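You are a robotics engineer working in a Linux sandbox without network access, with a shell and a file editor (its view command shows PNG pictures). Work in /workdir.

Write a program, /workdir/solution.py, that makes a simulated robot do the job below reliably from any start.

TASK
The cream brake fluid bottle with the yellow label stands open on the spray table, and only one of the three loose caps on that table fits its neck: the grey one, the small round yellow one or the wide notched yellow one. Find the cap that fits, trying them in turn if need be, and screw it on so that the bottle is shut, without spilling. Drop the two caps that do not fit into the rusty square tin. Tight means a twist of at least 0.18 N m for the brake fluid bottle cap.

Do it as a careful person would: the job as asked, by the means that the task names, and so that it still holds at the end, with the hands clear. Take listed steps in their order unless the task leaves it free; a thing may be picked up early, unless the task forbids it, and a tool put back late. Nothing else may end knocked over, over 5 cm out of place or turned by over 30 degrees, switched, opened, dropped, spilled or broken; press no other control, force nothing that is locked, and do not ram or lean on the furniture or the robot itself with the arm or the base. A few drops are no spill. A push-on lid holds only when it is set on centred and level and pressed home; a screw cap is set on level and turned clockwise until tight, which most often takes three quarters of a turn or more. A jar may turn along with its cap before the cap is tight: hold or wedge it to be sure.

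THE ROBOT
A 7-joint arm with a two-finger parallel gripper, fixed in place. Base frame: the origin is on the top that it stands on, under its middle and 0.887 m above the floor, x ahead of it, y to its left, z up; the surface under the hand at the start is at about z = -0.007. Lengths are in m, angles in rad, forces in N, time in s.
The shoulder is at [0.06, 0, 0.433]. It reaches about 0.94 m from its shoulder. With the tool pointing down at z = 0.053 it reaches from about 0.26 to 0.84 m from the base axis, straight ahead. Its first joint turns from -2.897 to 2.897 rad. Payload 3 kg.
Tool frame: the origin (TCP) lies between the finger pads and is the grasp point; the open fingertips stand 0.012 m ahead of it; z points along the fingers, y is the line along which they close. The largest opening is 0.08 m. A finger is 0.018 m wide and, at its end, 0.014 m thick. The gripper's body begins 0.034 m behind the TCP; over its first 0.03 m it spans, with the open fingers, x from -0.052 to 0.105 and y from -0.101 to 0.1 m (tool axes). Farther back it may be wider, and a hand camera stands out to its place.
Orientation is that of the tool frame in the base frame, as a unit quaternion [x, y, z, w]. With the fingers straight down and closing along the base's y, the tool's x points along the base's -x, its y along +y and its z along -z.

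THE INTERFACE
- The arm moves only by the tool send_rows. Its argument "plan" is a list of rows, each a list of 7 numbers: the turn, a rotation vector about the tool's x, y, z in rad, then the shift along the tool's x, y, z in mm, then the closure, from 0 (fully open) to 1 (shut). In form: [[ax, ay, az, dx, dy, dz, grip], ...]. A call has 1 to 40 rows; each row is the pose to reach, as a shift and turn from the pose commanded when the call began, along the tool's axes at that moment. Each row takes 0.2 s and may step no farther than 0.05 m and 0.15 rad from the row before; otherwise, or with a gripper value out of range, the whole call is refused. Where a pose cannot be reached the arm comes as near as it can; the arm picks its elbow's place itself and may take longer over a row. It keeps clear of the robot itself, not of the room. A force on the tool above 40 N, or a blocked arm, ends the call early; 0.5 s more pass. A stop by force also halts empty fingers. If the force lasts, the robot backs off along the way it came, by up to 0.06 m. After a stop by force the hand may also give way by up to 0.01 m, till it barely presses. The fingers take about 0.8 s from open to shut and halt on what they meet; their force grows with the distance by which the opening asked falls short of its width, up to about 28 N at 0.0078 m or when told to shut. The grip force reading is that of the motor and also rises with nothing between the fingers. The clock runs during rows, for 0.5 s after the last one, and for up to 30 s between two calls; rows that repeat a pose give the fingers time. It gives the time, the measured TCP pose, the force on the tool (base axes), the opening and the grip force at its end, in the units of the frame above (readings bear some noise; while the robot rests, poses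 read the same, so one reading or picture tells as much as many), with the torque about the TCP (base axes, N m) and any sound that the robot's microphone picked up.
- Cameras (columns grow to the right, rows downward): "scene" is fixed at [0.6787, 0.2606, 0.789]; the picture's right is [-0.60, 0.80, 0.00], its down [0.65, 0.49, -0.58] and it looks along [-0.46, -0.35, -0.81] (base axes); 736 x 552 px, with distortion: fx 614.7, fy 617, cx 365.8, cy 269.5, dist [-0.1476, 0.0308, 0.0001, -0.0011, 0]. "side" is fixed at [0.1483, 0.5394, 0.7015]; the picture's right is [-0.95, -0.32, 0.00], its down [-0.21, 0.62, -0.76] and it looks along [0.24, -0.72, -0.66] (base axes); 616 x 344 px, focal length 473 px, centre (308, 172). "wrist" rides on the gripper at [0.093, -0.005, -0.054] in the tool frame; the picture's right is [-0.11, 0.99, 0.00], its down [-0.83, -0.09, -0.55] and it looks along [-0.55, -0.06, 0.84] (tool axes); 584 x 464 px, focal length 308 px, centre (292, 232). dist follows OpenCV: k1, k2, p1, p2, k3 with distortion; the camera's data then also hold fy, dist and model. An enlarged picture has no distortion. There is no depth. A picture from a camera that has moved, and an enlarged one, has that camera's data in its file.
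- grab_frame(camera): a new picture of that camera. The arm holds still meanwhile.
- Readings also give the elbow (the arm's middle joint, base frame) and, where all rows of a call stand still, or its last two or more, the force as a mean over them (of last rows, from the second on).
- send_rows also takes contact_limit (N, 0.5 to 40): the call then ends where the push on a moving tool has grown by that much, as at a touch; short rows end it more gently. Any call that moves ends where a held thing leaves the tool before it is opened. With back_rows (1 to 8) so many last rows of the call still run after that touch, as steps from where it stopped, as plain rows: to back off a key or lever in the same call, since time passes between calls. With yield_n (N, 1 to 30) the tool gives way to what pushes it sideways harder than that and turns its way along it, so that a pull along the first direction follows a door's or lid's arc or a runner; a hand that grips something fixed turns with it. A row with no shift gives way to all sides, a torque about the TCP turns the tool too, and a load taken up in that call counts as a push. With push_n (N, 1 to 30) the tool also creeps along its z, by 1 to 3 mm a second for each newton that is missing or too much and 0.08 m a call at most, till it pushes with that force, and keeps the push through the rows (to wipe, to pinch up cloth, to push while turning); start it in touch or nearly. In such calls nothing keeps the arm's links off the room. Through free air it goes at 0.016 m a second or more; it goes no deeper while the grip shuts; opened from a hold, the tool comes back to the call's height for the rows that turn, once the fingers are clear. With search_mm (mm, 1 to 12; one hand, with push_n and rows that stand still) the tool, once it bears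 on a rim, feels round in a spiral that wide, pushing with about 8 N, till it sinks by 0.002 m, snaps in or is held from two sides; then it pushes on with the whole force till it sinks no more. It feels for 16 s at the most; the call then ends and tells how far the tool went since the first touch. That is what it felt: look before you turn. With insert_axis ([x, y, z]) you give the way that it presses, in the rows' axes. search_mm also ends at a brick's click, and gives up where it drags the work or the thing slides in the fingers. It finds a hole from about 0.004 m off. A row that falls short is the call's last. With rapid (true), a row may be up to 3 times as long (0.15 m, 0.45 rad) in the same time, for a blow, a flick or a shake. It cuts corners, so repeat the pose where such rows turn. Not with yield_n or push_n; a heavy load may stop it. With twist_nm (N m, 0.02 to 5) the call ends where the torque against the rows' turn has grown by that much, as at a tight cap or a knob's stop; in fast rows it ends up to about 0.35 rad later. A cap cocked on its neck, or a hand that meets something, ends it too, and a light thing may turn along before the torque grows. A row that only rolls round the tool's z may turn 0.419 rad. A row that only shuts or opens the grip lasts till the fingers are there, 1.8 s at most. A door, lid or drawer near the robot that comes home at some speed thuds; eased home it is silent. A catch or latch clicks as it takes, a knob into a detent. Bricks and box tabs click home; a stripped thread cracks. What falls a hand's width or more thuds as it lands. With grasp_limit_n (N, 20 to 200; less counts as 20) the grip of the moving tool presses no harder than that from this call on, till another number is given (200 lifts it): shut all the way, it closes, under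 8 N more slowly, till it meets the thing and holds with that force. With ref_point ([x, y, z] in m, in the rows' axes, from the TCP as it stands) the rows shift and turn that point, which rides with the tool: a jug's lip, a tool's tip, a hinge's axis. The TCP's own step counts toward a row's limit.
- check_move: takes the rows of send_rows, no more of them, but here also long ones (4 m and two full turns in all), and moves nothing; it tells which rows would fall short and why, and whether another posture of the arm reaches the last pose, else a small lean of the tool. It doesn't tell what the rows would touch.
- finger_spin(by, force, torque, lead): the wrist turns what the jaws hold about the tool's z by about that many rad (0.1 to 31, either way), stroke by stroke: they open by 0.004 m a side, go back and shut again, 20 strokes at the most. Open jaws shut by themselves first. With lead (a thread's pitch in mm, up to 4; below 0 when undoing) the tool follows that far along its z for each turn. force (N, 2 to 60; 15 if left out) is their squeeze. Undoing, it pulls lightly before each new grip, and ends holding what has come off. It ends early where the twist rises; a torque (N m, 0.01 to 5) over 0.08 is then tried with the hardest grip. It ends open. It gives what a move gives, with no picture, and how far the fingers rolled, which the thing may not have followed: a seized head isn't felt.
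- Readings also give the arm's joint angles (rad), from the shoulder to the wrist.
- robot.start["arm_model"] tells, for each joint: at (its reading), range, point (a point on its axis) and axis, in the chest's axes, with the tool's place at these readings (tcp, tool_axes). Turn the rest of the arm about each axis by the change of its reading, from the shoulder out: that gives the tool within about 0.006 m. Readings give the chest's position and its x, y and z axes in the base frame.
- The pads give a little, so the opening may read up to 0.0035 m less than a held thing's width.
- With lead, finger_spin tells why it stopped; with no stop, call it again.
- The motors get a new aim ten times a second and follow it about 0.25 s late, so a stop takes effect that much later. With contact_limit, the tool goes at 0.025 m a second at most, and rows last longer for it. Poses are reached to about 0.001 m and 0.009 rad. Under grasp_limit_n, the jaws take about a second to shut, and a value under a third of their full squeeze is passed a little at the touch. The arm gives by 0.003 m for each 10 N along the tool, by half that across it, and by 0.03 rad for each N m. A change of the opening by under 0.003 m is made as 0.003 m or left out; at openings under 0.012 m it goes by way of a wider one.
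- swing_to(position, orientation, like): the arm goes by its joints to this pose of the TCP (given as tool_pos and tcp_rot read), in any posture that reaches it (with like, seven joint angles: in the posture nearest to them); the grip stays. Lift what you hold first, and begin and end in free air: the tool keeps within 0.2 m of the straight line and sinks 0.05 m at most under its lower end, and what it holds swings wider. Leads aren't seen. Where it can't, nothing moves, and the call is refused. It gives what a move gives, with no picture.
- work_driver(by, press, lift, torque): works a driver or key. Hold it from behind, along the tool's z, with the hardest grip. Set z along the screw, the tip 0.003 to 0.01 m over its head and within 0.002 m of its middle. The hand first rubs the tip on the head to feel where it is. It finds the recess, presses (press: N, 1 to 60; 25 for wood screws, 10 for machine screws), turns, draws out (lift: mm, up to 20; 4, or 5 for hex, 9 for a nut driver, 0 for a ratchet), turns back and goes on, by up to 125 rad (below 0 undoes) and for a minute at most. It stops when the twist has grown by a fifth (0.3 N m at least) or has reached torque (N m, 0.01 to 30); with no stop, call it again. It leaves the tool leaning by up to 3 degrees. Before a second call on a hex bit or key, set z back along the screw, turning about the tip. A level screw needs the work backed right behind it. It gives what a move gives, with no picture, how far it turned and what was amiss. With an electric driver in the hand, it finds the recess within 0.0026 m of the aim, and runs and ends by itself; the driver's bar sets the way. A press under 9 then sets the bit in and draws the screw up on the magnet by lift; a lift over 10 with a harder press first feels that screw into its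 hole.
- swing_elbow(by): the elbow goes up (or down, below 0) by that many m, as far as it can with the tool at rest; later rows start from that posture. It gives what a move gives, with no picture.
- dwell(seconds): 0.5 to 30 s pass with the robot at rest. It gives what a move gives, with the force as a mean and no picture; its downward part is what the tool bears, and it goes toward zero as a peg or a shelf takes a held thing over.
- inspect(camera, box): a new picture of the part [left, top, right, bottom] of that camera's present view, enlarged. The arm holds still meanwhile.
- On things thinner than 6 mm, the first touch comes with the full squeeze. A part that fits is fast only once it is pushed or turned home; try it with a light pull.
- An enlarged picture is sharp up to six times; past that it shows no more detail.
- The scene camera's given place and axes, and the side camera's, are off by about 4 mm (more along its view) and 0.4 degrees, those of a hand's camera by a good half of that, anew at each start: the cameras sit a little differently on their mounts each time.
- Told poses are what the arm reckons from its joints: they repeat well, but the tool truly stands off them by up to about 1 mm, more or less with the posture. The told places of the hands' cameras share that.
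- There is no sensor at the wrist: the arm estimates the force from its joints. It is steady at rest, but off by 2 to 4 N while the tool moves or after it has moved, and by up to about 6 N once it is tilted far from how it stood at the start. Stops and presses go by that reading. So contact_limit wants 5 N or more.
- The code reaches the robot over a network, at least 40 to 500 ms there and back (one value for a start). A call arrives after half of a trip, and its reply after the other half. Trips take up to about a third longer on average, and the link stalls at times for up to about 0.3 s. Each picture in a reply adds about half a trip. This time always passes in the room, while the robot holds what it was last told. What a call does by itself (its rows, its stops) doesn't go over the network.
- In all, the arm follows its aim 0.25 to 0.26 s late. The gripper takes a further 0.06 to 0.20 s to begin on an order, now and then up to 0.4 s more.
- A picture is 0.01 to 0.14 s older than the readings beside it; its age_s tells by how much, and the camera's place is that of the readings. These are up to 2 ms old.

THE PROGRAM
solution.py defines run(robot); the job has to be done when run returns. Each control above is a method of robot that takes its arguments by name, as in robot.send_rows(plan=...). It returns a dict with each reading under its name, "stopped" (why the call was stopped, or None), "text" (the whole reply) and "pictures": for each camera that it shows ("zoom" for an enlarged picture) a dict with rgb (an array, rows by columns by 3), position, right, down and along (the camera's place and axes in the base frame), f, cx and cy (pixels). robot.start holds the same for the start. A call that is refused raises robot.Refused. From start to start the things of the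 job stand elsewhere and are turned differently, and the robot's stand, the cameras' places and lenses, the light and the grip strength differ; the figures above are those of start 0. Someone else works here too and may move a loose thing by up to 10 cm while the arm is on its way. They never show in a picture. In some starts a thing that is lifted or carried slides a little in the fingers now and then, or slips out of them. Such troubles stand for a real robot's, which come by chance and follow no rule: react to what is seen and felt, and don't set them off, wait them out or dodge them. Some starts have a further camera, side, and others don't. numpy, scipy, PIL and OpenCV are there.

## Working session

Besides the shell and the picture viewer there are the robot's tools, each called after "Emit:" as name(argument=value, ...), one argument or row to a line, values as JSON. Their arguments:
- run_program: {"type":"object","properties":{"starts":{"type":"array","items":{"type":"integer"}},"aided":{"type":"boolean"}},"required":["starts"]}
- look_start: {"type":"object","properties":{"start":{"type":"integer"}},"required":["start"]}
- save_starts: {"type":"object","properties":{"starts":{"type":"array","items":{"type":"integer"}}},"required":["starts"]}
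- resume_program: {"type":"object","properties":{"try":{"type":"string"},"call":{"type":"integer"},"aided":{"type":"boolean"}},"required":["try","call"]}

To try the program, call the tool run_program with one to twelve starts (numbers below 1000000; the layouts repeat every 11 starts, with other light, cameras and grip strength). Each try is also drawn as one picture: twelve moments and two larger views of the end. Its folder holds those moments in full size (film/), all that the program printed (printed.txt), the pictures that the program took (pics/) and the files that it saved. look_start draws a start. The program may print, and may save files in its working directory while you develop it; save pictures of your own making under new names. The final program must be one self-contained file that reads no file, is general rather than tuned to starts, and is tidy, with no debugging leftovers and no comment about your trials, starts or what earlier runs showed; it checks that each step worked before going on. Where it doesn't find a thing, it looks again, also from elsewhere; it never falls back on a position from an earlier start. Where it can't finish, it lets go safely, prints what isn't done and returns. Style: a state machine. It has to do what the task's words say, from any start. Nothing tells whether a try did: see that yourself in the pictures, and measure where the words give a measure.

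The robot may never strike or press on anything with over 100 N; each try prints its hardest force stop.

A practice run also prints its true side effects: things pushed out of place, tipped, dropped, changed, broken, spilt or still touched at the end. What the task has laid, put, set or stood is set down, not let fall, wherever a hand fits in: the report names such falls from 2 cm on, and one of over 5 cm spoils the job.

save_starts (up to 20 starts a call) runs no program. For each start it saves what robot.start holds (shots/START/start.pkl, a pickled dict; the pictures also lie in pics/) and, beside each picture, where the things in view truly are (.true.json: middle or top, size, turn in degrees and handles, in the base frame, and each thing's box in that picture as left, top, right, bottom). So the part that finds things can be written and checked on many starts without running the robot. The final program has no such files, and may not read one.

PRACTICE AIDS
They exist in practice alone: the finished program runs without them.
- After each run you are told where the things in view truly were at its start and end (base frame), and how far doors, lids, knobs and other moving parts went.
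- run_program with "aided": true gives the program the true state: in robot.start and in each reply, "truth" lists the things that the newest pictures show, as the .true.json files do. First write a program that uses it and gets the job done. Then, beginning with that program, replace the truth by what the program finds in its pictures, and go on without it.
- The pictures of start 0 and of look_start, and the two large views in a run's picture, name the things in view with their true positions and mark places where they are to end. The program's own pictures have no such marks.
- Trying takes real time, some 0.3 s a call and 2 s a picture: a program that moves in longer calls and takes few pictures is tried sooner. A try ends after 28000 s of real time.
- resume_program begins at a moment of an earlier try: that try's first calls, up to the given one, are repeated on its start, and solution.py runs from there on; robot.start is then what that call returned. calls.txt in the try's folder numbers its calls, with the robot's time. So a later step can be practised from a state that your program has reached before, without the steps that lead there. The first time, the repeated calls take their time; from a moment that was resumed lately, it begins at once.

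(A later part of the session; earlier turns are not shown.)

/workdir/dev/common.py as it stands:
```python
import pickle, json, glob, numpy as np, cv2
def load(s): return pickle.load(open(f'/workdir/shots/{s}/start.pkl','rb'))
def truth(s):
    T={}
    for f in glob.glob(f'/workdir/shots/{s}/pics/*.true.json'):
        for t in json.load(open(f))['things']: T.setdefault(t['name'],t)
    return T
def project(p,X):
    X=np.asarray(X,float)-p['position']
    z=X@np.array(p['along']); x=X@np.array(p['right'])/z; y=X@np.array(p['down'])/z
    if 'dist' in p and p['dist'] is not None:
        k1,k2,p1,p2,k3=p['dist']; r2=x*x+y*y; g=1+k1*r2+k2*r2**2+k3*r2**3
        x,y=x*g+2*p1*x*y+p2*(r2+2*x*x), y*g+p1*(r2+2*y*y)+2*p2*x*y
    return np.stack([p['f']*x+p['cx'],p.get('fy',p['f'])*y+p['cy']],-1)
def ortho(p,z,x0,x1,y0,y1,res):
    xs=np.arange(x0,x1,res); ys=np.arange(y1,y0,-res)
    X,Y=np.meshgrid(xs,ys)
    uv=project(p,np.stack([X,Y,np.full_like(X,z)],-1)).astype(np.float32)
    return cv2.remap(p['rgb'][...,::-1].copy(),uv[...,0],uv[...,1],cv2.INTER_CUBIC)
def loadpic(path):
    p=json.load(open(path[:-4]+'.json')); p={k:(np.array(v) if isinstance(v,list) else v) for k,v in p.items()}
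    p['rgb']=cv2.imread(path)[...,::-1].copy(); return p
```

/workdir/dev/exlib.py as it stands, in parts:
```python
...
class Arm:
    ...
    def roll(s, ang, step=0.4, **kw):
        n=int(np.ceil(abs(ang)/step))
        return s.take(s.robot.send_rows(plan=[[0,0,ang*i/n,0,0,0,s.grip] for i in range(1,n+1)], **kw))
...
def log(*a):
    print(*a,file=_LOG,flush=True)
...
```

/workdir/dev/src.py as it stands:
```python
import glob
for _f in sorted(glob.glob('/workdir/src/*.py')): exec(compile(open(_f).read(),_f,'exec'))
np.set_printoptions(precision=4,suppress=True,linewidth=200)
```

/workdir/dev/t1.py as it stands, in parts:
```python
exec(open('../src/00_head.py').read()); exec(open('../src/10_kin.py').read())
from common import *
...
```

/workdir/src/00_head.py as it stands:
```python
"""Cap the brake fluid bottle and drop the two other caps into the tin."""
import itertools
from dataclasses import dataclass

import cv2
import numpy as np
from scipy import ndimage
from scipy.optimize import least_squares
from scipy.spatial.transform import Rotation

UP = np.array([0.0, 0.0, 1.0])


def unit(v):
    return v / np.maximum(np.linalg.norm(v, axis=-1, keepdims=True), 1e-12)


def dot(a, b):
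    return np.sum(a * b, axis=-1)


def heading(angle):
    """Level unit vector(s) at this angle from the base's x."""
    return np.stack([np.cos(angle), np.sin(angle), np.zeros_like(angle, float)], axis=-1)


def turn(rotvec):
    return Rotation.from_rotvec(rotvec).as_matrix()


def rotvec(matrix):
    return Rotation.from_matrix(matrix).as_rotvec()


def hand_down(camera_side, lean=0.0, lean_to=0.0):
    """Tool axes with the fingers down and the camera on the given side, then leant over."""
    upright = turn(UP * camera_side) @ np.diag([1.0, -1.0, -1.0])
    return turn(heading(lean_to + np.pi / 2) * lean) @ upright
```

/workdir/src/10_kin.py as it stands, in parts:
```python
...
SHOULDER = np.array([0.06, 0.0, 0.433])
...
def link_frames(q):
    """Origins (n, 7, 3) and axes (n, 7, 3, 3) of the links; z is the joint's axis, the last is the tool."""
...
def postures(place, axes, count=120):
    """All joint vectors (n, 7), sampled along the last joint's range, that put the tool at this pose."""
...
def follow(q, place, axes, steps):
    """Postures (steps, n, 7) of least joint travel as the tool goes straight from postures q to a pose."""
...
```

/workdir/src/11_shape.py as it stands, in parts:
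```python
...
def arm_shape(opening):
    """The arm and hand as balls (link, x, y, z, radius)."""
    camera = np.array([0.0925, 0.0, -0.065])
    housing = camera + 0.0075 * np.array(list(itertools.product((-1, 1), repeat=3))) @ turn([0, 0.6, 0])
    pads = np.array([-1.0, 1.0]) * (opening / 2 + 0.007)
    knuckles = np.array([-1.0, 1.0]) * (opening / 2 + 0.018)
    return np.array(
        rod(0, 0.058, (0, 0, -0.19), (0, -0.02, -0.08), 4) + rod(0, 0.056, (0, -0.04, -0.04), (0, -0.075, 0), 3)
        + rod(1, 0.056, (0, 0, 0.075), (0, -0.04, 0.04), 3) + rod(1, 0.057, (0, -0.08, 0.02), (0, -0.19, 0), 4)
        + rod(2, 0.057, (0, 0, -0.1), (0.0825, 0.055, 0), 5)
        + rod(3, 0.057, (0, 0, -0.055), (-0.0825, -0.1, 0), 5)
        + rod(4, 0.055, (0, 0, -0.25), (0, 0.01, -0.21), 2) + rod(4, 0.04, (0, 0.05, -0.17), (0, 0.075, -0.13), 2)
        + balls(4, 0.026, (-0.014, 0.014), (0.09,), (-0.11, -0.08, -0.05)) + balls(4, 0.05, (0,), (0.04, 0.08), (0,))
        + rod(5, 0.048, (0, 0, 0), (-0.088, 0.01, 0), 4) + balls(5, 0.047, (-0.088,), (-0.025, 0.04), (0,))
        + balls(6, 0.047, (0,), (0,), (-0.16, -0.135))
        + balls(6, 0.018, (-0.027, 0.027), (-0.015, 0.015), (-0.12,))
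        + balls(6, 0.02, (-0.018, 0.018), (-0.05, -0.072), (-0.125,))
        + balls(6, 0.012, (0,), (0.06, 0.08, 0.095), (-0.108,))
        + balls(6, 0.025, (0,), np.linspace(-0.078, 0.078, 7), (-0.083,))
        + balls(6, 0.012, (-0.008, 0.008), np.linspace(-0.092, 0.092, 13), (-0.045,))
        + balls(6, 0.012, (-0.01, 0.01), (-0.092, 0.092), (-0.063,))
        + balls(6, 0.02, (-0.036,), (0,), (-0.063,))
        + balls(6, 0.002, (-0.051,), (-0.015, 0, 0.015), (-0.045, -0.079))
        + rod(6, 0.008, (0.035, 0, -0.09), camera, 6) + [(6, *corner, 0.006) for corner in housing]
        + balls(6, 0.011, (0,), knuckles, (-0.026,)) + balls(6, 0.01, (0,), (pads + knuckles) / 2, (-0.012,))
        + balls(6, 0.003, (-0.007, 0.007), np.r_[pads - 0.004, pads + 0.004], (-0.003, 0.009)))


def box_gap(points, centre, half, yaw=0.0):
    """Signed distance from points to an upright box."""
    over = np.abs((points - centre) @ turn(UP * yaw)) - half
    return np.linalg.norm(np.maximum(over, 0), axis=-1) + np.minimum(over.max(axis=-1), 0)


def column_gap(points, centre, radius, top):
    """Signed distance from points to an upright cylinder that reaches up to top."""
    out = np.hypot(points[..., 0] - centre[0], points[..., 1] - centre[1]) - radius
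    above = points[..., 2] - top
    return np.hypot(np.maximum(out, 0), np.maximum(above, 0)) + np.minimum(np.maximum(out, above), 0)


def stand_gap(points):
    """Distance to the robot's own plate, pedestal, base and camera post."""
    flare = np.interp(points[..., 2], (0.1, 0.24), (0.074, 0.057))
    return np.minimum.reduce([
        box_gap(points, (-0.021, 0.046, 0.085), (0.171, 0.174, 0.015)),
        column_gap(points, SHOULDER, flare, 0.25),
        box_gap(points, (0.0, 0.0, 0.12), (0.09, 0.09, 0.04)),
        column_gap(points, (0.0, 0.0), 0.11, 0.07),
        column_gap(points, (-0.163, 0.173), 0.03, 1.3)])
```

```bash
cd /workdir/src; sed -i 's/flare = np.interp(points\[..., 2\], (0.1, 0.24), (0.074, 0.057))/flare = np.interp(points[..., 2], (0.15, 0.25), (0.092, 0.075))/' 11_shape.py
cat >> 11_shape.py <<'E'

def ball_centres(q, shape):
    """Where the balls of a shape are (n, balls, 3) at postures q."""
    origins, frames = link_frames(q)
    link = shape[:, 0].astype(int)
    return origins[:, link] + np.einsum("nbij,bj->nbi", frames[:, link], shape[:, 1:4])

E
python3 - <<'E'
s=open('11_shape.py').read()
s=s.replace("box_gap(points, (-0.021, 0.046, 0.085), (0.171, 0.174, 0.015))","box_gap(points, PLATE_CENTRE, PLATE_HALF)").replace("column_gap(points, (-0.163, 0.173), 0.03, 1.3)","column_gap(points, POST, 0.03, 1.3)")
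s=s.replace("np.array(list(itertools.product((-1, 1), repeat=3))) @ turn","CUBE @ turn")
open('11_shape.py','w').write(s)
s=open('10_kin.py').read()
s=s.replace("2.077])\n","2.077])\nPLATE_CENTRE, PLATE_HALF = np.array([-0.021, 0.046, 0.085]), np.array([0.171, 0.174, 0.015])\nPOST = np.array([-0.163, 0.173, 0.1])\n")
open('10_kin.py','w').write(s)
s=open('00_head.py').read()
s=s.replace("1.0])\n\n\ndef unit","1.0])\nCUBE = np.array(list(itertools.product((-1.0, 1.0), repeat=3)))\n\n\ndef unit")
s=s.replace('''def turn(rotvec)''','''def ring(count):
    return heading(np.arange(count) * 2 * np.pi / count)


def turn(rotvec)''')
open('00_head.py','w').write(s)
E
cat > 20_view.py <<'E'

# ---------------------------------------------------------------- pictures

LIGHT, RED, YELLOW = 0, 1, 2


class View:
    """A picture as log brightness, redness and yellowness; the last two hardly change in shadow."""

    def __init__(self, picture, q, opening, on_hand):
        self.place = np.array(picture["position"], float)
        self.axes = np.array([picture["right"], picture["down"], picture["along"]], float)
        self.focal = np.array([picture["f"], picture.get("fy") or picture["f"]], float)
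        self.middle = np.array([picture["cx"], picture["cy"]], float) - 0.5
        self.lens = picture.get("dist")
        self.on_hand = on_hand
        self.tool_axes = link_frames(q)[1][0, 6]
        self.rgb = cv2.GaussianBlur(np.asarray(picture["rgb"], np.float32), (0, 0), 0.9)
        red, green, blue = np.moveaxis(np.log(self.rgb + 3), -1, 0)
        self.tones = np.dstack([green, red - green, green - blue])
        self.tones[self.cover(robot_hulls(q, opening, on_hand))] = np.nan

    def project(self, points):
        """Pixels of points; those behind the camera or far out of its field land outside the picture."""
        x, y, depth = np.moveaxis((points - self.place) @ self.axes.T, -1, 0)
        x, y = x / np.maximum(depth, 1e-3), y / np.maximum(depth, 1e-3)
        if self.lens is not None:
            k1, k2, p1, p2, k3 = self.lens
            r2 = np.minimum(x * x + y * y, 1.2)
            gain, xy = 1 + r2 * (k1 + r2 * (k2 + r2 * k3)), np.clip(x * y, -1, 1)
            x, y = (x * gain + 2 * p1 * xy + p2 * (r2 + 2 * np.minimum(x * x, 1)),
                    y * gain + 2 * p2 * xy + p1 * (r2 + 2 * np.minimum(y * y, 1)))
        return np.stack([x, y], axis=-1) * self.focal + self.middle

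    def cover(self, hulls):
        """Mask of the pixels that these convex bodies cover."""
        mask = np.zeros(self.rgb.shape[:2], np.uint8)
        for hull in hulls:
            hull = hull[(hull - self.place) @ self.axes[2] > 0.01]
            if len(hull) > 2:
                cv2.fillConvexPoly(mask, cv2.convexHull(np.round(self.project(hull)).astype(np.int32)), 1)
        return mask > 0

    def read(self, pixels, image=None):
        """Values at these pixels; NaN where the picture ends or shows the robot."""
        image = self.tones if image is None else image
        flat = pixels.reshape(-1, 2).clip(-9, 9999).astype(np.float32)
        rows = np.resize(flat, (len(flat) // 256 + 1, 256, 2))
        values = cv2.remap(image, rows, None, cv2.INTER_LINEAR, borderValue=(np.nan,) * 3)
        return values.reshape(-1, 3)[:len(flat)].reshape(*pixels.shape[:-1], 3)

    def at(self, points):
        return self.read(self.project(points))


def robot_hulls(q, opening, from_hand):
    """Point clouds whose convex hulls cover the robot in a picture."""
    shape = arm_shape(opening)
    if from_hand:
        shape = shape[shape[:, 0] < 6]
    globe = np.vstack([unit(CUBE), ring(8), np.roll(ring(8), 1, axis=1), np.roll(ring(8), 2, axis=1)])
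    hulls = [centre + 1.1 * radius * globe for centre, radius in zip(ball_centres(q, shape)[0], shape[:, 4])]
    origins, frames = link_frames(q)
    for side in (-1, 1):
        pad = (0, side * (opening / 2 + 0.007), 0.003) + CUBE * (0.012, 0.010, 0.012)
        root = (0, side * (opening / 2 + 0.02), -0.03) + CUBE * (0.014, 0.011, 0.008)
        hulls.append(origins[0, 6] + np.vstack([pad, root]) @ frames[0, 6].T)
    foot = np.vstack([SHOULDER * (1, 1, 0) + 0.1 * UP + 0.08 * ring(12), (-0.01, 0, 0.13) + CUBE * (0.09, 0.09, 0.03),
                      SHOULDER - 0.18 * UP + 0.06 * ring(12)])
    post = [POST + height * UP + CUBE * (0.028, 0.028, 0.05) for height in np.arange(0.05, 1.1, 0.1)]
    return hulls + post + [foot, PLATE_CENTRE + CUBE * (PLATE_HALF + 0.003)]


def grid(middle, reach, step):
    """Level square of points (rows along y, columns along x) about a middle."""
    ticks = np.arange(-round(reach / step), round(reach / step) + 1) * step
    x, y = np.meshgrid(ticks, ticks)
    return np.dstack([x, y, np.zeros_like(x)]) + middle


def seen_mean(values, axis, least=1e-9):
    """Mean of the values that are not NaN, as if there were at least so many of them."""
    seen = np.isfinite(values)
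    return np.where(seen, values, 0).sum(axis) / np.maximum(seen.sum(axis), least)

E
cat > 21_room.py <<'E'

def find_borders(views, level):
    """Straight lines where the warm table top gives way to grey, as (outward normal, distance).

    The wall comes first, then the two ends and the front; a border that is not seen lies far away.
    """
    step = 0.005
    points = grid(UP * level, 1.1, step)
    slopes = []
    for view in views:
        red = cv2.blur(view.at(points)[..., RED], (3, 3))
        slopes.append(np.dstack([cv2.Sobel(red, cv2.CV_32F, *order, ksize=3) for order in ((1, 0), (0, 1))]))
    fall = -seen_mean(np.array(slopes), 0)
    steep = np.linalg.norm(fall, axis=-1) > 0.08
    places, ways = points[steep], unit(fall[steep])

    def longest(angle, near, far):
        normal = heading(angle)
        counts, ticks = np.histogram(places[ways @ normal[:2] > 0.92] @ normal, np.arange(near, far, step))
        lengths = ndimage.uniform_filter1d(counts * step, 3)
        return lengths.max(), angle, ticks[lengths.argmax()] + step / 2

    length, angle, distance = max(longest(a, 0.36, 0.95) for a in np.radians(np.arange(0, 360, 0.5)))
    if length < 0.2:
        return None
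    borders = [(heading(angle), distance)]
    for quarter in (1, -1, 2):
        length, outward, distance = longest(angle + quarter * np.pi / 2, 0.05, 1.0)
        borders.append((heading(outward), distance if length > 0.2 else 2.0))
    return borders

E
cd ../dev; cat >> common.py <<'E'
LAY={int(k):v for k,v in json.load(open('/workdir/dev/lay.json')).items()}
E
cat > t4.py <<'E'
from src import *
from common import *
import time
for lay in range(11):
    print('L',lay)
    for s in range(lay,60,11):
        d=load(s); out=''
        for cams in (('scene','side','wrist'),('scene','wrist')):
            V=[View(d['pictures'][c],np.array(d['joint angles']),0.08,c=='wrist') for c in cams]
            t=time.time(); B=find_borders(V,-0.004)
            out+=' | '+(' '.join(['%.1f'%np.degrees(np.arctan2(B[0][0][1],B[0][0][0]))]+['%.2f'%b[1] for b in B]) if B else 'None')
        print('  ',s,out)
print(time.time()-t)
E
python3 t4.py
```

```text
L 0
   0  | -46.0 0.57 2.00 2.00 2.00 | None
   11  | -46.5 0.56 2.00 2.00 2.00 | None
   22  | -135.0 0.37 0.58 0.13 2.00 | -135.0 0.37 0.58 0.13 2.00
   33  | -46.0 0.58 2.00 2.00 2.00 | None
   44  | -45.0 0.57 2.00 0.34 2.00 | -45.0 0.57 2.00 0.34 2.00
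   55  | -46.0 0.57 2.00 0.34 2.00 | -46.0 0.57 2.00 2.00 2.00
L 1
   1  | None | None
   12  | None | None
   23  | None | None
   34  | None | None
   45  | None | None
   56  | None | None
L 2
   2  | -93.0 0.59 0.70 2.00 2.00 | -93.0 0.59 0.70 2.00 2.00
   13  | -92.0 0.59 2.00 2.00 2.00 | None
   24  | -92.5 0.60 2.00 2.00 2.00 | None
   35  | -87.0 0.94 2.00 0.40 2.00 | -87.0 0.94 2.00 0.40 2.00
   46  | -91.5 0.60 2.00 2.00 0.12 | None
   57  | -92.0 0.60 2.00 2.00 2.00 | None
L 3
   3  | None | None
   14  | None | None
   25  | -4.5 0.61 2.00 2.00 0.12 | None
   36  | None | None
   47  | None | None
   58  | None | None
L 4
   4  | -1.5 0.60 2.00 0.30 0.12 | -1.5 0.60 2.00 0.30 2.00
   15  | -1.5 0.60 2.00 0.31 2.00 | -1.5 0.60 2.00 0.31 2.00
   26  | None | None
   37  | -1.0 0.94 2.00 0.31 2.00 | -1.0 0.94 2.00 0.31 2.00
   48  | None | None
   59  | -0.5 0.61 2.00 0.33 2.00 | -0.5 0.61 2.00 0.33 2.00
L 5
   5  | -39.5 0.58 2.00 2.00 2.00 | -39.5 0.58 2.00 2.00 2.00
   16  | -39.5 0.71 0.70 0.14 2.00 | -39.5 0.59 2.00 0.14 2.00
   27  | -38.5 0.58 2.00 2.00 2.00 | -38.5 0.58 2.00 2.00 2.00
   38  | -40.5 0.59 2.00 2.00 2.00 | None
   49  | -39.0 0.59 2.00 2.00 2.00 | None
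L 6
   6  | -47.0 0.60 2.00 0.14 2.00 | -47.0 0.60 2.00 0.14 2.00
   17  | -46.5 0.60 2.00 0.31 2.00 | -46.5 0.60 2.00 0.31 2.00
   28  | -47.0 0.59 2.00 2.00 2.00 | None
   39  | -47.5 0.59 2.00 0.29 0.13 | None
   50  | None | None
L 7
   7  | -88.5 0.52 2.00 0.28 0.23 | -89.0 0.52 2.00 2.00 2.00
   18  | -88.5 0.52 0.73 2.00 0.21 | -88.0 0.52 0.73 2.00 0.21
   29  | -87.5 0.54 2.00 2.00 2.00 | -87.5 0.54 2.00 2.00 2.00
   40  | -88.0 0.52 2.00 2.00 2.00 | -88.5 0.52 2.00 2.00 2.00
   51  | -87.5 0.52 2.00 0.29 0.23 | -87.5 0.52 2.00 2.00 0.23
L 8
   8  | 18.5 0.94 2.00 2.00 2.00 | None
   19  | -5.0 0.53 2.00 0.29 2.00 | -5.0 0.53 2.00 0.29 2.00
   30  | 148.5 0.59 2.00 2.00 2.00 | None
   41  | -5.0 0.54 2.00 0.29 2.00 | -4.5 0.54 2.00 0.29 2.00
   52  | None | None
L 9
   9  | -41.0 0.61 2.00 2.00 2.00 | -41.0 0.61 2.00 2.00 2.00
   20  | -41.5 0.60 2.00 2.00 2.00 | -41.5 0.60 2.00 2.00 2.00
   31  | -31.0 0.54 2.00 2.00 2.00 | -31.0 0.54 2.00 2.00 2.00
   42  | -40.5 0.61 2.00 0.33 2.00 | -40.5 0.61 2.00 0.33 2.00
   53  | -41.0 0.60 2.00 2.00 2.00 | None
L 10
   10  | -48.0 0.59 2.00 0.29 0.12 | -48.0 0.59 2.00 2.00 2.00
   21  | -49.5 0.59 2.00 2.00 2.00 | -49.5 0.59 2.00 2.00 2.00
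   32  | -49.0 0.59 2.00 2.00 2.00 | -49.0 0.59 2.00 2.00 2.00
   43  | None | None
   54  | None | None
0.06448531150817871
```

```bash
cd /workdir/src; python3 - <<'E'
s=open('20_view.py').read()
s=s.replace('''        self.tones[self.cover(robot_hulls(q, opening, on_hand))] = np.nan
''','''        robot = self.cover(robot_hulls(q, opening, on_hand))
        self.tones[robot] = np.nan
''')
open('20_view.py','w').write(s)
E
cd ../dev; cat >> common.py <<'E'
WALL={0:(-46,.57),1:(88.5,.6),2:(-92,.6),3:(-4.5,.61),4:(-1.5,.6),5:(-39.5,.585),6:(-47,.6),7:(-88,.52),8:(-5,.535),9:(-41,.605),10:(-49,.59)}
E
cat > t5.py <<'E'
from src import *
from common import *
import collections
S=collections.defaultdict(list)
for s in range(60):
    d=load(s); n=heading(np.radians(WALL[s%11][0])); D=WALL[s%11][1]; t=np.cross(UP,n); T=LAY[s%11]
    for c in ('scene','side','wrist'):
        v=View(d['pictures'][c],np.array(d['joint angles']),0.08,c=='wrist')
        L=np.log(v.rgb+3); m=np.isnan(v.tones[...,0]); 
        w=np.array([0,np.median((L[...,0]-L[...,1])[m]),np.median((L[...,1]-L[...,2])[m])])
        u0=np.array(T['brake fluid bottle']['centre'])@t
        U,Vv=np.meshgrid(np.arange(-0.1,0.3,0.01)+u0,np.arange(0.02,0.45,0.01))
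        tab=v.at(t*U[...,None]+n*(D-Vv[...,None])).reshape(-1,3); 
        wal=v.at(t*U[:4,:,None]+n*(D+Vv[:4,:,None])).reshape(-1,3)
        if np.isfinite(tab[:,0]).sum()<300: continue
        tm=np.nanmedian(tab,0)
        S[c[0]+' table-white'].append(tm-w)
        if np.isfinite(wal[:,0]).sum()>30: S[c[0]+' wall-white'].append(np.nanmedian(wal,0)-w); S['wall-table'].append(np.nanmedian(wal,0)-tm)
        for k,o in T.items():
            z=o['foot_top_z'][1] if 'foot_top_z' in o else o['top_z']
            if k=='brake fluid bottle': z-=0.035
            x=v.at(np.r_[o['centre'][:2],z-0.004]+(0.04 if 'tin' in k else 0.006)*ring(12))
            if np.isfinite(x).all(): S[k].append(np.median(x,0)-tm)
for k,x in sorted(S.items()):
    x=np.array(x); print('%-24s'%k,len(x),*[np.percentile(x[:,i],[3,15,50,85,97]).round(2) for i in range(3)])
E
python3 t5.py 2>/dev/null
```

```text
brake fluid bottle       166 [-0.25 -0.06  0.25  0.44  0.55] [-0.1  -0.09 -0.08 -0.06 -0.06] [-0.01 -0.    0.01  0.03  0.05]
brake fluid bottle cap   147 [-0.37 -0.23  0.15  0.29  0.4 ] [0.01 0.04 0.08 0.11 0.13] [0.17 0.35 0.54 0.71 0.87]
freshly painted fuel flap 7 [-0.77 -0.69 -0.54 -0.46 -0.46] [0.66 0.66 0.68 0.71 0.73] [-0.29 -0.24 -0.21 -0.18 -0.17]
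oil filler cap           155 [0.03 0.15 0.26 0.37 0.48] [0.03 0.05 0.08 0.11 0.13] [0.38 0.51 0.65 0.76 0.89]
primer foam pad          119 [-0.58 -0.51 -0.33 -0.19 -0.13] [-0.14 -0.13 -0.12 -0.1  -0.09] [-0.15 -0.14 -0.12 -0.1  -0.09]
reservoir cap            127 [-0.75 -0.63 -0.21 -0.04  0.09] [-0.14 -0.13 -0.11 -0.1  -0.08] [-0.14 -0.13 -0.11 -0.1  -0.08]
rusty brush tin          156 [-0.99 -0.9  -0.77 -0.61 -0.52] [-0.05 -0.03  0.02  0.09  0.15] [-0.16 -0.12 -0.07 -0.    0.07]
s table-white            120 [4.51 4.61 4.75 4.86 4.96] [0.08 0.09 0.11 0.12 0.13] [0.07 0.08 0.1  0.12 0.14]
s wall-white             119 [4.6  4.75 4.97 5.17 5.26] [-0.02 -0.01 -0.    0.01  0.05] [-0.    0.01  0.03  0.05  0.07]
sanding block            85 [-0.65 -0.4  -0.15  0.1   0.19] [0.01 0.06 0.09 0.11 0.13] [-0.05  0.08  0.14  0.2   0.22]
w table-white            60 [4.51 4.57 4.77 4.85 4.94] [0.08 0.1  0.11 0.13 0.14] [0.06 0.07 0.09 0.1  0.11]
w wall-white             54 [4.58 4.75 4.96 5.15 5.28] [-0.02 -0.01  0.    0.01  0.01] [-0.01  0.    0.01  0.03  0.04]
wall-table               173 [-0.11  0.06  0.24  0.38  0.46] [-0.14 -0.13 -0.11 -0.09 -0.07] [-0.11 -0.1  -0.07 -0.05 -0.03]
waxing sponge            160 [0.06 0.17 0.26 0.34 0.4 ] [-0.02 -0.01  0.02  0.04  0.05] [0.27 0.37 0.44 0.51 0.57]
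```

```bash
cd /workdir/src; python3 - <<'E'
s=open('20_view.py').read()
s=s.replace('''        self.tones[robot] = np.nan
''','''        self.white = np.median(self.tones[robot], axis=0) * (0, 1, 1) if white is None else white
        self.tones -= self.white.astype(np.float32)
        self.tones[robot] = np.nan
''').replace("def __init__(self, picture, q, opening, on_hand):","def __init__(self, picture, q, opening, on_hand, white=None):").replace('''the last two hardly change in shadow."""''','''the last two hardly change in shadow.

    The robot, which is white and grey, gives the colour balance and is then blanked out.
    """''')
open('20_view.py','w').write(s)
E
cat > 21_room.py <<'E'

def ramp(value, zero, one):
    return np.clip((value - zero) / (one - zero), 0, 1)


def find_borders(views, level):
    """Straight lines where the warm table top gives way to grey, as (outward normal, distance).

    The wall comes first, then the two ends and the front; a border that is not seen lies far away.
    """
    step, near = 0.01, 0.02
    blurred = [cv2.blur(view.tones, (3, 3)) for view in views]
    out, along = np.meshgrid(np.arange(near, 1.0, step), np.arange(-1.0, 1.0, step), indexing="ij")

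    def longest(angle, least):
        points = out[..., None] * heading(angle) + along[..., None] * heading(angle + np.pi / 2) + level * UP
        tones = np.array([view.read(view.project(points), image) for view, image in zip(views, blurred)])
        inner, outer = tones[:, :-3], tones[:, 3:]
        edge = (ramp(inner[..., RED] - outer[..., RED], 0.02, 0.08) * ramp(outer[..., RED], 0.08, 0.04)
                * ramp(inner[..., RED], 0.45, 0.35) * ramp(outer[..., YELLOW], 0.16, 0.1))
        lengths = ndimage.uniform_filter1d(seen_mean(edge, 0).sum(axis=1) * step, 3)
        distances = out[:-3, 0] + 1.5 * step
        best = np.argmax(lengths * (distances > least))
        return lengths[best], angle, distances[best]

    _, angle, _ = max(longest(a, 0.4) for a in np.radians(np.arange(0, 360, 2.0)))
    length, angle, distance = max(longest(angle + a, 0.4) for a in np.radians(np.arange(-1.5, 2, 0.5)))
    if length < 0.2:
        return None
    borders = [(heading(angle), distance)]
    for quarter, least in ((1, 0.2), (-1, 0.2), (2, 0.05)):
        length, outward, distance = longest(angle + quarter * np.pi / 2, least)
        borders.append((heading(outward), distance if length > 0.17 else 2.0))
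    return borders

E
cd ../dev; cat > t4.py <<'E'
from src import *
from common import *
import time
for lay in range(11):
  for cams in (('scene','side','wrist'),('scene','wrist')):
    out='L%d'%lay
    for s in range(lay,60,11):
        d=load(s)
        V=[View(d['pictures'][c],np.array(d['joint angles']),0.08,c=='wrist') for c in cams]
        t=time.time(); B=find_borders(V,-0.004)
        out+=' | '+(' '.join(['%.0f'%(np.degrees(np.arctan2(B[0][0][1],B[0][0][0]))-WALL[lay][0]),'%.0f:'%(100*(B[0][1]-WALL[lay][1]))]+['%.0f'%(100*b[1]) if b[1]<2 else '-' for b in B[1:]]) if B else 'None')
    print(out)
print(time.time()-t)
E
python3 t4.py
```

```text
L0 | -0 1: - - - | 1 1: 68 - 13 | -1 1: 68 36 - | -0 1: 68 - - | 1 1: 68 34 - | -0 1: - 34 -
L0 | -0 1: - - - | 1 1: 68 - 13 | -1 1: - 36 - | -0 1: 68 - - | 1 1: - 34 - | -0 1: - - -
L1 | -1 1: 80 68 - | -90 -9: 60 - 78 | -0 -1: 78 70 12 | 0 -1: 76 70 53 | -1 1: - 70 12 | -0 -1: - 70 12
L1 | -91 8: 60 - 80 | -90 -9: 60 - - | -90 9: 60 - - | 0 -1: - 70 - | -90 9: 60 - - | -0 -1: - 70 -
L2 | -1 -1: 70 32 13 | -1 -1: 68 - 12 | 1 1: 68 - 12 | -1 -1: 70 - 12 | 1 1: 68 - 12 | -1 -1: 68 - 12
L2 | -1 -1: 70 32 - | -1 -1: 68 - 12 | 1 1: - - 12 | -1 -1: 70 - - | 1 1: 68 - 12 | -1 -1: 68 - 12
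L3 | -2 -2: 70 - - | -1 -2: 72 32 10 | -0 -1: - 34 - | -0 -1: - - - | -1 -1: 70 - - | -0 -1: 70 34 12
L3 | -1 -1: 70 - - | -1 -2: - 32 12 | -1 -1: - 34 - | -1 -2: - - - | -1 -1: 70 - - | -0 -1: - 34 -
L4 | 0 -1: 70 30 - | 1 1: - 32 - | 0 -1: - - - | 0 1: 70 32 - | -0 -1: - - - | 0 1: 70 32 -
L4 | 0 -1: - 30 - | 1 1: 70 32 - | 0 -1: - - - | 0 1: 70 32 - | 1 1: - - - | 0 1: - 32 -
L5 | -1 -1: 70 - 14 | 0 1: 70 32 - | -2 -1: 70 - 14 | -1 0: 70 - - | 0 0: 70 - 12
L5 | -1 -1: 70 - - | 0 1: 70 - - | -2 -1: 70 - - | -1 0: 72 - - | 1 1: 70 - 10
L6 | -0 -1: - 32 - | -1 -1: 72 30 - | -1 -2: 72 - 12 | 0 -1: - - - | -0 -1: 72 - -
L6 | -0 -1: - 32 - | -1 -1: - 30 - | -1 -1: 72 - 12 | 0 -1: - - - | -14 -3: - - -
L7 | -1 0: 73 - 18 | 0 0: 72 - 18 | 1 1: 72 - 19 | 0 0: 73 - 18 | -0 0: 73 28 18
L7 | -1 0: 73 - 19 | -1 -1: 73 - 19 | 1 1: 72 - - | 78 22: - - - | -1 -1: 73 - 19
L8 | -0 -0: 73 26 - | -0 -0: 73 28 18 | -1 -1: - - - | -0 -0: 73 30 - | -0 -0: - 27 -
L8 | -6 2: - 23 - | -0 -0: - 28 18 | 1 -0: - - - | -0 -0: 73 30 - | -0 -0: - 27 -
L9 | 1 0: 72 32 - | -0 0: 70 - - | 0 0: 72 32 12 | 1 1: 72 34 10 | 1 0: 70 - -
L9 | 1 0: - 32 - | -0 0: 70 - - | -0 0: 72 32 12 | 0 1: 72 32 12 | 0 0: 70 - -
L10 | 0 1: 72 30 12 | 1 2: 72 - - | -0 1: 72 - - | 1 2: 72 - 10 | -1 1: 72 30 10
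L10 | 0 1: 72 - 12 | 0 1: 72 - - | 1 2: 72 - - | 1 2: 72 - 10 | 0 2: 72 - 12
0.538057804107666
```

```bash
cd /workdir/src; python3 - <<'E'
s=open('21_room.py').read()
s=s.replace('''    The wall comes first, then the two ends and the front; a border that is not seen lies far away.
''','''    The longest is taken for the wall; others are sought square to it, where furniture may stand.
''').replace("step, near = 0.01, 0.02","step, near = 0.01, 0.2").replace('''        return None
    borders = [(heading(angle), distance)]
    for quarter, least in ((1, 0.2), (-1, 0.2), (2, 0.05)):
        length, outward, distance = longest(angle + quarter * np.pi / 2, least)
        borders.append((heading(outward), distance if length > 0.17 else 2.0))
    return borders
''','''        return []
    sides = [longest(angle + quarter, 0.24) for quarter in (np.pi / 2, -np.pi / 2)]
    return [(heading(angle), distance)] + [(heading(a), d) for length, a, d in sides if length > 0.17]
''')
open('21_room.py','w').write(s)
E
cat > 15_things.py <<'E'

# ---------------------------------------------------------------- the things of the job

BOTTLE, TIN = "bottle", "tin"
SMALL, NOTCHED, GREY = CAPS = ("small yellow cap", "notched yellow cap", "grey cap")
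ROUGH_SIZE = {BOTTLE: (0.032, 0.145), TIN: (0.062, 0.125),      # half width and height, a first guess for the fits
              SMALL: (0.017, 0.014), NOTCHED: (0.026, 0.020), GREY: (0.026, 0.014)}


@dataclass
class Thing:
    kind: str
    foot: np.ndarray
    radius: float
    height: float
    yaw: float = 0.0

    @property
    def top(self):
        return self.foot + self.height * UP

    def gap(self, points):
        if self.kind == TIN:
            return box_gap(points, self.foot, (self.radius, self.radius, self.height), self.yaw)
        if self.kind == BOTTLE:
            return np.minimum(column_gap(points, self.foot, self.radius, self.foot[2] + 0.78 * self.height),
                              column_gap(points, self.foot, 0.7 * self.radius, self.top[2]))
        return column_gap(points, self.foot, self.radius, self.top[2])

    def hull(self, spare=0.003):
        rim = np.sqrt(2) * heading(self.yaw + np.pi * np.arange(0.25, 2, 0.5)) if self.kind == TIN else ring(16)
        tiers = ((0, 1), (0.68, 1), (1, 0.47)) if self.kind == BOTTLE else ((0, 1), (1, 1))
        return np.vstack([self.foot + up * self.height * UP + (wide * self.radius + spare) * rim for up, wide in tiers])

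E
cat > 30_world.py <<'E'

# ---------------------------------------------------------------- free space and plans

OPEN = 0.08
TRAVEL_HEIGHT = 0.215


class World:
    """What is known of the table and all that stands on it."""

    def __init__(self):
        self.level = 0.0
        self.borders = []
        self.things = {}
        self.clutter = np.zeros((0, 3))

    def gaps(self, points, without=None):
        """Distance of points from the robot's stand, the room and the things, less what each of them needs."""
        gaps = [stand_gap(points) - 0.002]
        height = points[..., 2] - self.level
        for normal, distance in self.borders:
            gap = distance - points @ normal - 0.025
            if distance > 0.4:      # a wall, which may carry ducts and shelves higher up
                gaps.append(gap - np.interp(height, (0.38, 0.45, 0.68, 0.75), (0, 0.04, 0.04, 0.15)))
            else:                   # furniture beside the robot
                gaps.append(np.maximum(gap, height - 0.45))
        for kind, thing in self.things.items():
            if kind != without:
                gaps.append(thing.gap(points) - {BOTTLE: 0.01, TIN: 0.006}.get(kind, 0.002))
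        return np.minimum.reduce(gaps)

    def clutter_gap(self, points):
        """Distance of points from the low things that are no part of the job."""
        if not len(self.clutter):
            return np.ones(points.shape[:-1])
        level_gap = cKDTree(self.clutter[:, :2]).query(points[..., :2], distance_upper_bound=0.1)[0]
        return np.maximum(np.minimum(level_gap, 0.1) - 0.003, points[..., 2] - self.level - 0.038)

    def clearance(self, q, opening, without=None):
        """Least room about the whole arm at postures q; below zero where it meets something or a joint's end."""
        q = np.atleast_2d(q)
        shape = arm_shape(opening)
        link, radius = shape[:, 0], shape[:, 4]
        centres = ball_centres(q, shape)
        body, far = link < 2, link > 3
        around = (self.gaps(centres[:, ~body], without) - radius[~body]).min(axis=1)
        far &= radius > 0.0055
        apart = np.linalg.norm(centres[:, body, None] - centres[:, None, far], axis=-1)
        own = (apart - radius[body, None] - radius[far]).min(axis=(1, 2)) - 0.015
        low = (centres[..., 2] - radius).min(axis=1) < self.level - 0.002
        strained = np.any((q < JOINT_LOW + 0.005) | (q > JOINT_HIGH + 0.001), axis=1) | (q[:, 5] > 2.1)
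        return np.where(low | strained, -1.0, np.minimum(around, own))


def awkwardness(q, q_now):
    """Cost of a posture: the way there, a dropped elbow, a twisted forearm, joints near their ends."""
    slack = np.minimum(q - JOINT_LOW, JOINT_HIGH - q).min(axis=-1)
    way = np.abs(q - q_now) @ (0.3, 0.3, 0.3, 0.2, 0.2, 0.2, 0.05)
    return way + q[..., 2] ** 2 + 0.1 * q[..., 4] ** 2 + 2 * ramp(slack, 0.15, 0.0)


def trace(q, poses):
    """The postures (steps, n, 7) that the arm takes from q along straight ways through these poses."""
    path = np.atleast_2d(q)[None]
    for place, axes in poses:
        origins, frames = link_frames(path[-1, 0])
        way = max(np.linalg.norm(place - origins[0, 6]) / 0.015, np.linalg.norm(rotvec(axes @ frames[0, 6].T)) / 0.12)
        path = np.concatenate([path, follow(path[-1], place, axes, int(way) + 1)])
    return path


def entry_posture(world, q_now, poses, opening, without=None):
    """The best posture at the first pose from which the arm gets through all of them, with its cost; or None."""
    q = postures(*poses[-1])
    q = q[np.abs(q[:, 2]) < 1.5]
    q = q[world.clearance(q, opening, without) > 0] if len(q) else q
    if not len(q):
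        return None
    path = trace(q[::len(q) // 24 + 1], poses[-2::-1])
    room = world.clearance(path.reshape(-1, 7), opening, without).reshape(path.shape[:2])
    slack = np.minimum(path - JOINT_LOW, JOINT_HIGH - path).min(axis=(0, 2))
    jerk = np.abs(np.diff(path, axis=0, prepend=path[:1])).max(axis=(0, 2))
    cost = awkwardness(path, q_now).mean(axis=0) + ramp(room, 0.03, 0).mean(axis=0) + 3 * jerk
    cost[(room.min(axis=0) <= 0) | (slack < 0.02) | (jerk > 0.35)] = np.inf
    return (path[-1, cost.argmin()], cost.min()) if np.isfinite(cost.min()) else None


def joint_route(world, start, goal, opening, shun=None):
    """Postures to swing through from start to goal, clear of all; shun is a thing not to carry a cap over."""
    def fault(route):
        q = np.vstack([np.linspace(a, b, int(np.abs(b - a).max() / 0.06) + 2) for a, b in zip(route, route[1:])])
        room = world.clearance(q, opening)
        tool = link_frames(q)[0][:, 6]
        lack = min(0.025, 0.8 * room[0], 0.8 * room[-1], room[0] - 0.001) - room.min()
        dip = min(tool[0, 2], tool[-1, 2], world.level + TRAVEL_HEIGHT) - 0.015 - tool[:, 2].min()
        over = np.mean(shun.gap(tool * (1, 1, 0) + shun.foot[2] * UP) < 0.03) if shun else 0
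        return max(lack, dip, 0), np.linalg.norm(np.diff(q, axis=0), axis=1).sum() + 10 * over

    best = [start, goal]
    least = fault(best)
    dice = np.random.default_rng(0)
    for spread in (0.15, 0.3, 0.5):
        if least[0] == 0 and least[1] < np.linalg.norm(goal - start) + 4 * spread - 0.59:
            break
        for _ in range(25):
            bulge = dice.normal(0, spread, 7) + dice.normal(0, spread / 3, (2, 7))
            route = [start, *(np.linspace(start, goal, 5)[[1, 3]] + bulge * (0.3, 1, 0.5, 1, 0.5, 1, 0.2)), goal]
            best, least = min((best, least), (route, fault(route)), key=lambda pair: pair[1])
    return best[1:] if least[0] < 0.012 else None


@dataclass
class Grasp:
    """A way to a cap: down from high to hover, where the camera sees it, and on until the fingers flank it."""
    axes: np.ndarray
    offset: np.ndarray      # of the TCP from the cap's foot
    back: np.ndarray        # from the grasp to the hover pose
    rise: np.ndarray        # from the hover pose to the high one
    opening: float
    lean: float
    entry: np.ndarray = None

    def poses(self, cap):
        place = cap.foot + self.offset
        return [(place + self.back + self.rise, self.axes), (place + self.back, self.axes), (place, self.axes)]

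    @property
    def central(self):
        return np.linalg.norm(self.offset[:2]) < 0.005


def hand_room(world, cap, places, axes, opening):
    """Room about the hand alone at these poses: from what it must not touch, and from the clutter."""
    hand = arm_shape(opening)
    hand = hand[hand[:, 0] == 6]
    centres = places[..., None, :] + np.einsum("...ij,bj->...bi", axes, hand[:, 1:4])
    return ((world.gaps(centres, cap.kind) - hand[:, 4]).min(axis=-1),
            (world.clutter_gap(centres) - hand[:, 4]).min(axis=-1))


def grasps(world, q_now, cap, upright=False, central=False):
    """The grasps that the arm can make on a cap, the best first.

    In a tight spot the hand leans about the line of its fingers, or pinches the cap short of its middle.
    """
    opening = min(OPEN, 2 * cap.radius + 0.016)
    leans = np.radians([0] if upright else [0, 5, -5, 10, -10, 15, -15, 20, -20, 25, -25, 30, 35, 40, 45, 50])
    side, lean, short = np.array(list(itertools.product(
        np.radians(np.arange(0, 360, 7.5)), leans, [0] if central else [0, 0.004, 0.009, 0.014, 0.019]))).T
    axes = turn(heading(side - np.pi / 2) * lean[:, None]) @ turn(np.outer(side, UP)) @ hand_down(0.0)
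    tip = 0.012 * np.cos(lean) + 0.009 * np.abs(np.sin(lean))
    offset = np.outer(tip + np.where(np.abs(lean) < 0.3, 0.0025, 0.001), UP)
    offset -= heading(side) * (short * np.sign(lean))[:, None]
    room, tidy = hand_room(world, cap, cap.foot + offset, axes, opening)
    outward = unit((cap.foot - SHOULDER) * (1, 1, 0))
    cost = (1.5 * np.abs(lean) + 0.3 * (lean != 0) + 200 * short + 3 * (short > 0.005) + 2 * ramp(room, 0.015, 0)
            + 0.5 * ramp(room, 0.05, 0) + 3 * ramp(tidy, 0.006, -0.004) + 0.1 * heading(side) @ outward)
    for index in [i for i in np.argsort(cost) if room[i] > 0][:150]:
        away = -heading(side[index]) * np.sign(lean[index])
        for back, out in itertools.product((-axes[index][:, 2], unit(UP + 2 * away), UP)[:3 if lean[index] else 1],
                                           (0.0, 0.05, 0.1)):
            rise = (TRAVEL_HEIGHT - offset[index, 2] - 0.06 * back[2]) * UP + out * outward
            grasp = Grasp(axes[index], offset[index], 0.06 * back, rise, opening, lean[index])
            high, hover, low = (place for place, _ in grasp.poses(cap))
            way = np.vstack([np.linspace(low, hover, 8), np.linspace(hover, high, 12)])
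            if hand_room(world, cap, way, grasp.axes, opening)[0].min() < min(0.6 * room[index], 0.008):
                continue
            found = entry_posture(world, q_now, grasp.poses(cap), opening, cap.kind)
            if found:
                grasp.entry = found[0]
                yield grasp
                break

E
sed -i 's/^from scipy.spatial.transform import Rotation/from scipy.spatial import cKDTree\nfrom scipy.spatial.transform import Rotation/' 00_head.py
cd ../dev; cat >> src.py <<'E'
NAMES={'brake fluid bottle':BOTTLE,'rusty brush tin':TIN,'brake fluid bottle cap':SMALL,'oil filler cap':NOTCHED,'reservoir cap':GREY}
def true_world(T,wall):
    w=World(); w.level=T['brake fluid bottle']['foot_top_z'][0]; w.borders=[(heading(np.radians(wall[0])),wall[1])]
    cl=[]
    for n,t in T.items():
        if n in NAMES: w.things[NAMES[n]]=Thing(NAMES[n],np.r_[t['centre'][:2],w.level],t['size'][0]/2,t['size'][2],np.radians(t['yaw']))
        elif 'corners' in t:
            c=np.array(t['corners']); cl+=[c[0]+a*(c[1]-c[0])+b*(c[3]-c[0]) for a in np.linspace(0,1,12) for b in np.linspace(0,1,12)]
    w.clutter=np.array(cl).reshape(-1,3)
    return w
E
cat > t6.py <<'E'
from src import *
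from common import *
import time
for lay in range(11):
    w=true_world(LAY[lay],WALL[lay]); q=np.array(load(lay)['joint angles'])
    for k in (SMALL,NOTCHED,GREY):
        t=time.time(); cap=w.things[k]; g=next(grasps(w,q,cap,k==SMALL,k==SMALL),None)
        if g is None: print(lay,k,'NONE'); continue
        t1=time.time(); r=joint_route(w,q,g.entry,g.opening)
        print(lay,k[:5],'side %.0f lean %.0f'%(np.degrees(np.arctan2(g.axes[1,0],g.axes[0,0])),np.degrees(g.lean)),g.offset,g.back.round(2),g.rise.round(2),g.entry.round(1),np.round(hand_room(w,cap,cap.foot+g.offset,g.axes,g.opening),3),'%.1fs'%(t1-t),r and len(r),'%.1fs'%(time.time()-t1))
        del w.things[k]; q=g.entry
E
python3 t6.py
```

```text
0 small side -150 lean 0 [0.     0.     0.0145] [-0.   -0.    0.06] [0.   0.   0.14] [ 0.6  0.2 -1.2  2.7 -2.7 -0.4  1.5] [0.034 0.065] 0.1s 3 0.1s
0 notch side 142 lean -25 [0.     0.     0.0157] [-0.02  0.02  0.05] [0.   0.   0.14] [ 2.1  0.5 -1.3  2.9  0.8  0.1  0.8] [0.008 0.053] 0.3s 3 0.2s
0 grey  side -158 lean 0 [0.     0.     0.0145] [-0.   -0.    0.06] [0.   0.   0.14] [-1.3  0.1  1.3  2.8  2.8 -0.4 -3.3] [0.021 0.065] 0.3s 3 0.2s
1 small side -135 lean 0 [0.     0.     0.0145] [-0.   -0.    0.06] [0.   0.   0.14] [ 0.8  0.3  0.   2.3 -0.   0.5  0. ] [0.032 0.009] 0.0s 1 0.0s
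1 notch side -128 lean 0 [0.     0.     0.0145] [-0.   -0.    0.06] [0.   0.   0.14] [ 0.1  0.2  0.8  2.6  2.8 -0.5 -2.8] [0.023 0.065] 0.2s 1 0.0s
1 grey  side -165 lean -10 [0.     0.     0.0159] [-0.01 -0.    0.06] [0.   0.   0.14] [ 0.7  0.3  0.3  2.3  2.6 -0.4 -2. ] [0.015 0.062] 0.3s 1 0.0s
2 small side 75 lean 0 [0.     0.     0.0145] [-0.   -0.    0.06] [0.   0.   0.14] [-1.5 -0.1 -0.2  2.9 -0.   0.3  0.2] [0.05  0.051] 0.1s 1 0.0s
2 notch side 172 lean 0 [0.     0.     0.0145] [-0.   -0.    0.06] [0.   0.   0.14] [-0.3 -0.2  0.2  3.   0.1  0.3 -0.1] [0.099 0.064] 0.3s 1 0.0s
2 grey  side -68 lean 0 [0.     0.     0.0145] [-0.   -0.    0.06] [-0.01 -0.05  0.14] [-0.9  0.2 -1.   2.6 -2.8 -0.5 -1. ] [0.032 0.065] 0.3s 1 0.0s
3 small side -142 lean 0 [0.     0.     0.0145] [-0.   -0.    0.06] [ 0.05 -0.    0.14] [ 0.9  0.2 -1.1  2.6 -2.7 -0.5  1.9] [0.024 0.065] 0.1s 1 0.0s
3 notch side 135 lean 0 [0.     0.     0.0145] [-0.   -0.    0.06] [0.   0.   0.14] [ 0.8 -0.1 -0.2  3.  -0.1  0.3  1.5] [0.02  0.065] 0.3s 1 0.0s
3 grey  side 172 lean 50 [0.     0.     0.0156] [0.   0.   0.06] [0.   0.   0.14] [-0.  -0.1 -0.2  3.  -0.   1.2  0. ] [0.009 0.05 ] 0.3s 3 0.1s
4 small side -158 lean 0 [0.     0.     0.0145] [-0.   -0.    0.06] [0.   0.   0.14] [-0.1  0.2  0.7  2.5  2.8 -0.5 -2.5] [0.042 0.065] 0.1s 3 0.1s
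4 notch side -68 lean 0 [0.     0.     0.0145] [-0.   -0.    0.06] [0.   0.   0.14] [ 1.2 -0.  -0.1  2.8 -0.   0.3 -0.9] [0.038 0.065] 0.3s 1 0.0s
4 grey  side -128 lean 45 [0.     0.     0.0158] [0.03 0.03 0.04] [0.   0.   0.16] [ 1.1  0.1 -0.1  2.7  0.1  1.2  0. ] [0.004 0.05 ] 0.2s 3 0.1s
5 small side 150 lean 0 [0.     0.     0.0145] [-0.   -0.    0.06] [0.   0.   0.14] [-0.3 -0.1  0.2  3.   0.1  0.3  0.3] [0.016 0.058] 0.1s 1 0.0s
5 notch side 75 lean 0 [0.     0.     0.0145] [-0.   -0.    0.06] [0.   0.   0.14] [-0.3  0.4  0.8  2.4 -0.5  0.5 -3.5] [0.048 0.065] 0.2s 3 0.2s
5 grey  side -120 lean -10 [0.     0.     0.0159] [-0.01 -0.01  0.06] [0.   0.   0.14] [-0.4  0.1  0.1  2.7 -2.7 -0.4  1.3] [0.017 0.064] 0.3s 1 0.0s
6 small side -68 lean 0 [0.     0.     0.0145] [-0.   -0.    0.06] [0.   0.   0.14] [-0.9 -0.   0.2  2.8  0.   0.3 -2.7] [0.014 0.016] 0.1s 3 0.1s
6 notch side 180 lean 0 [0.     0.     0.0145] [-0.   -0.    0.06] [0.   0.   0.14] [-0.3  0.3  0.7  2.5  2.8 -0.5 -2.5] [0.047 0.065] 0.3s 1 0.0s
6 grey  side 172 lean 0 [0.     0.     0.0145] [-0.   -0.    0.06] [0.   0.   0.14] [-2.   0.2  1.3  2.7  2.6 -0.4 -3.3] [0.04  0.064] 0.3s 1 0.0s
7 small side 135 lean 0 [0.     0.     0.0145] [-0.   -0.    0.06] [0.   0.   0.14] [-0.7 -0.1 -0.2  2.9 -0.   0.3 -0. ] [0.051 0.037] 0.1s 1 0.0s
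7 notch side 142 lean 0 [0.     0.     0.0145] [-0.   -0.    0.06] [0.   0.   0.14] [-1.1  0.2  1.4  2.7  2.6 -0.4 -1.7] [0.05  0.065] 0.2s 1 0.0s
7 grey  side 128 lean 0 [0.     0.     0.0145] [-0.   -0.    0.06] [0.   0.   0.14] [-1.5  0.2  1.   2.6  2.7 -0.4 -2.3] [0.05  0.065] 0.2s 1 0.0s
8 small side 135 lean 0 [0.     0.     0.0145] [-0.   -0.    0.06] [0.   0.   0.14] [-1.2  0.1  1.3  2.8  2.8 -0.4 -1.9] [0.045 0.033] 0.0s 3 0.1s
8 notch side -98 lean 0 [0.     0.     0.0145] [-0.   -0.    0.06] [0.   0.   0.14] [ 1.3  0.3  0.1  2.4 -0.   0.5 -0. ] [0.028 0.065] 0.2s 3 0.1s
8 grey  side -158 lean 50 [0.0129 0.0054 0.0156] [0.04 0.02 0.04] [0.   0.   0.16] [ 0.4 -0.  -0.1  2.9 -0.   1.2 -0. ] [0.002 0.05 ] 0.2s 3 0.1s
9 small side 142 lean 0 [0.     0.     0.0145] [-0.   -0.    0.06] [0.   0.   0.14] [-0.8 -0.1  0.1  2.9  0.   0.3 -0.1] [0.075 0.02 ] 0.1s 1 0.0s
9 notch side -135 lean 0 [0.     0.     0.0145] [-0.   -0.    0.06] [0.05 0.01 0.14] [-0.6  0.2  0.9  2.6  2.8 -0.4 -3.3] [0.03  0.065] 0.3s 1 0.0s
9 grey  side 135 lean 0 [0.     0.     0.0145] [-0.   -0.    0.06] [0.   0.   0.14] [-1.6  0.1  1.5  2.8  2.8 -0.4 -2.2] [0.034 0.065] 0.3s 1 0.0s
10 small side 90 lean 0 [0.     0.     0.0145] [-0.   -0.    0.06] [0.   0.   0.14] [ 0.   0.2 -1.   2.6 -2.7 -0.4 -2.9] [0.047 0.065] 0.1s 1 0.0s
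10 notch side -150 lean -5 [0.     0.     0.0152] [-0.   -0.    0.06] [0.   0.   0.14] [ 1.1  0.2 -1.   2.6 -2.5 -0.4  2. ] [0.017 0.065] 0.3s 1 0.0s
10 grey  side -38 lean 0 [0.     0.     0.0145] [-0.   -0.    0.06] [ 0.04 -0.03  0.14] [ 0.3  0.2 -1.   2.6 -2.7 -0.4 -0.4] [0.039 0.065] 0.3s 1 0.0s
```

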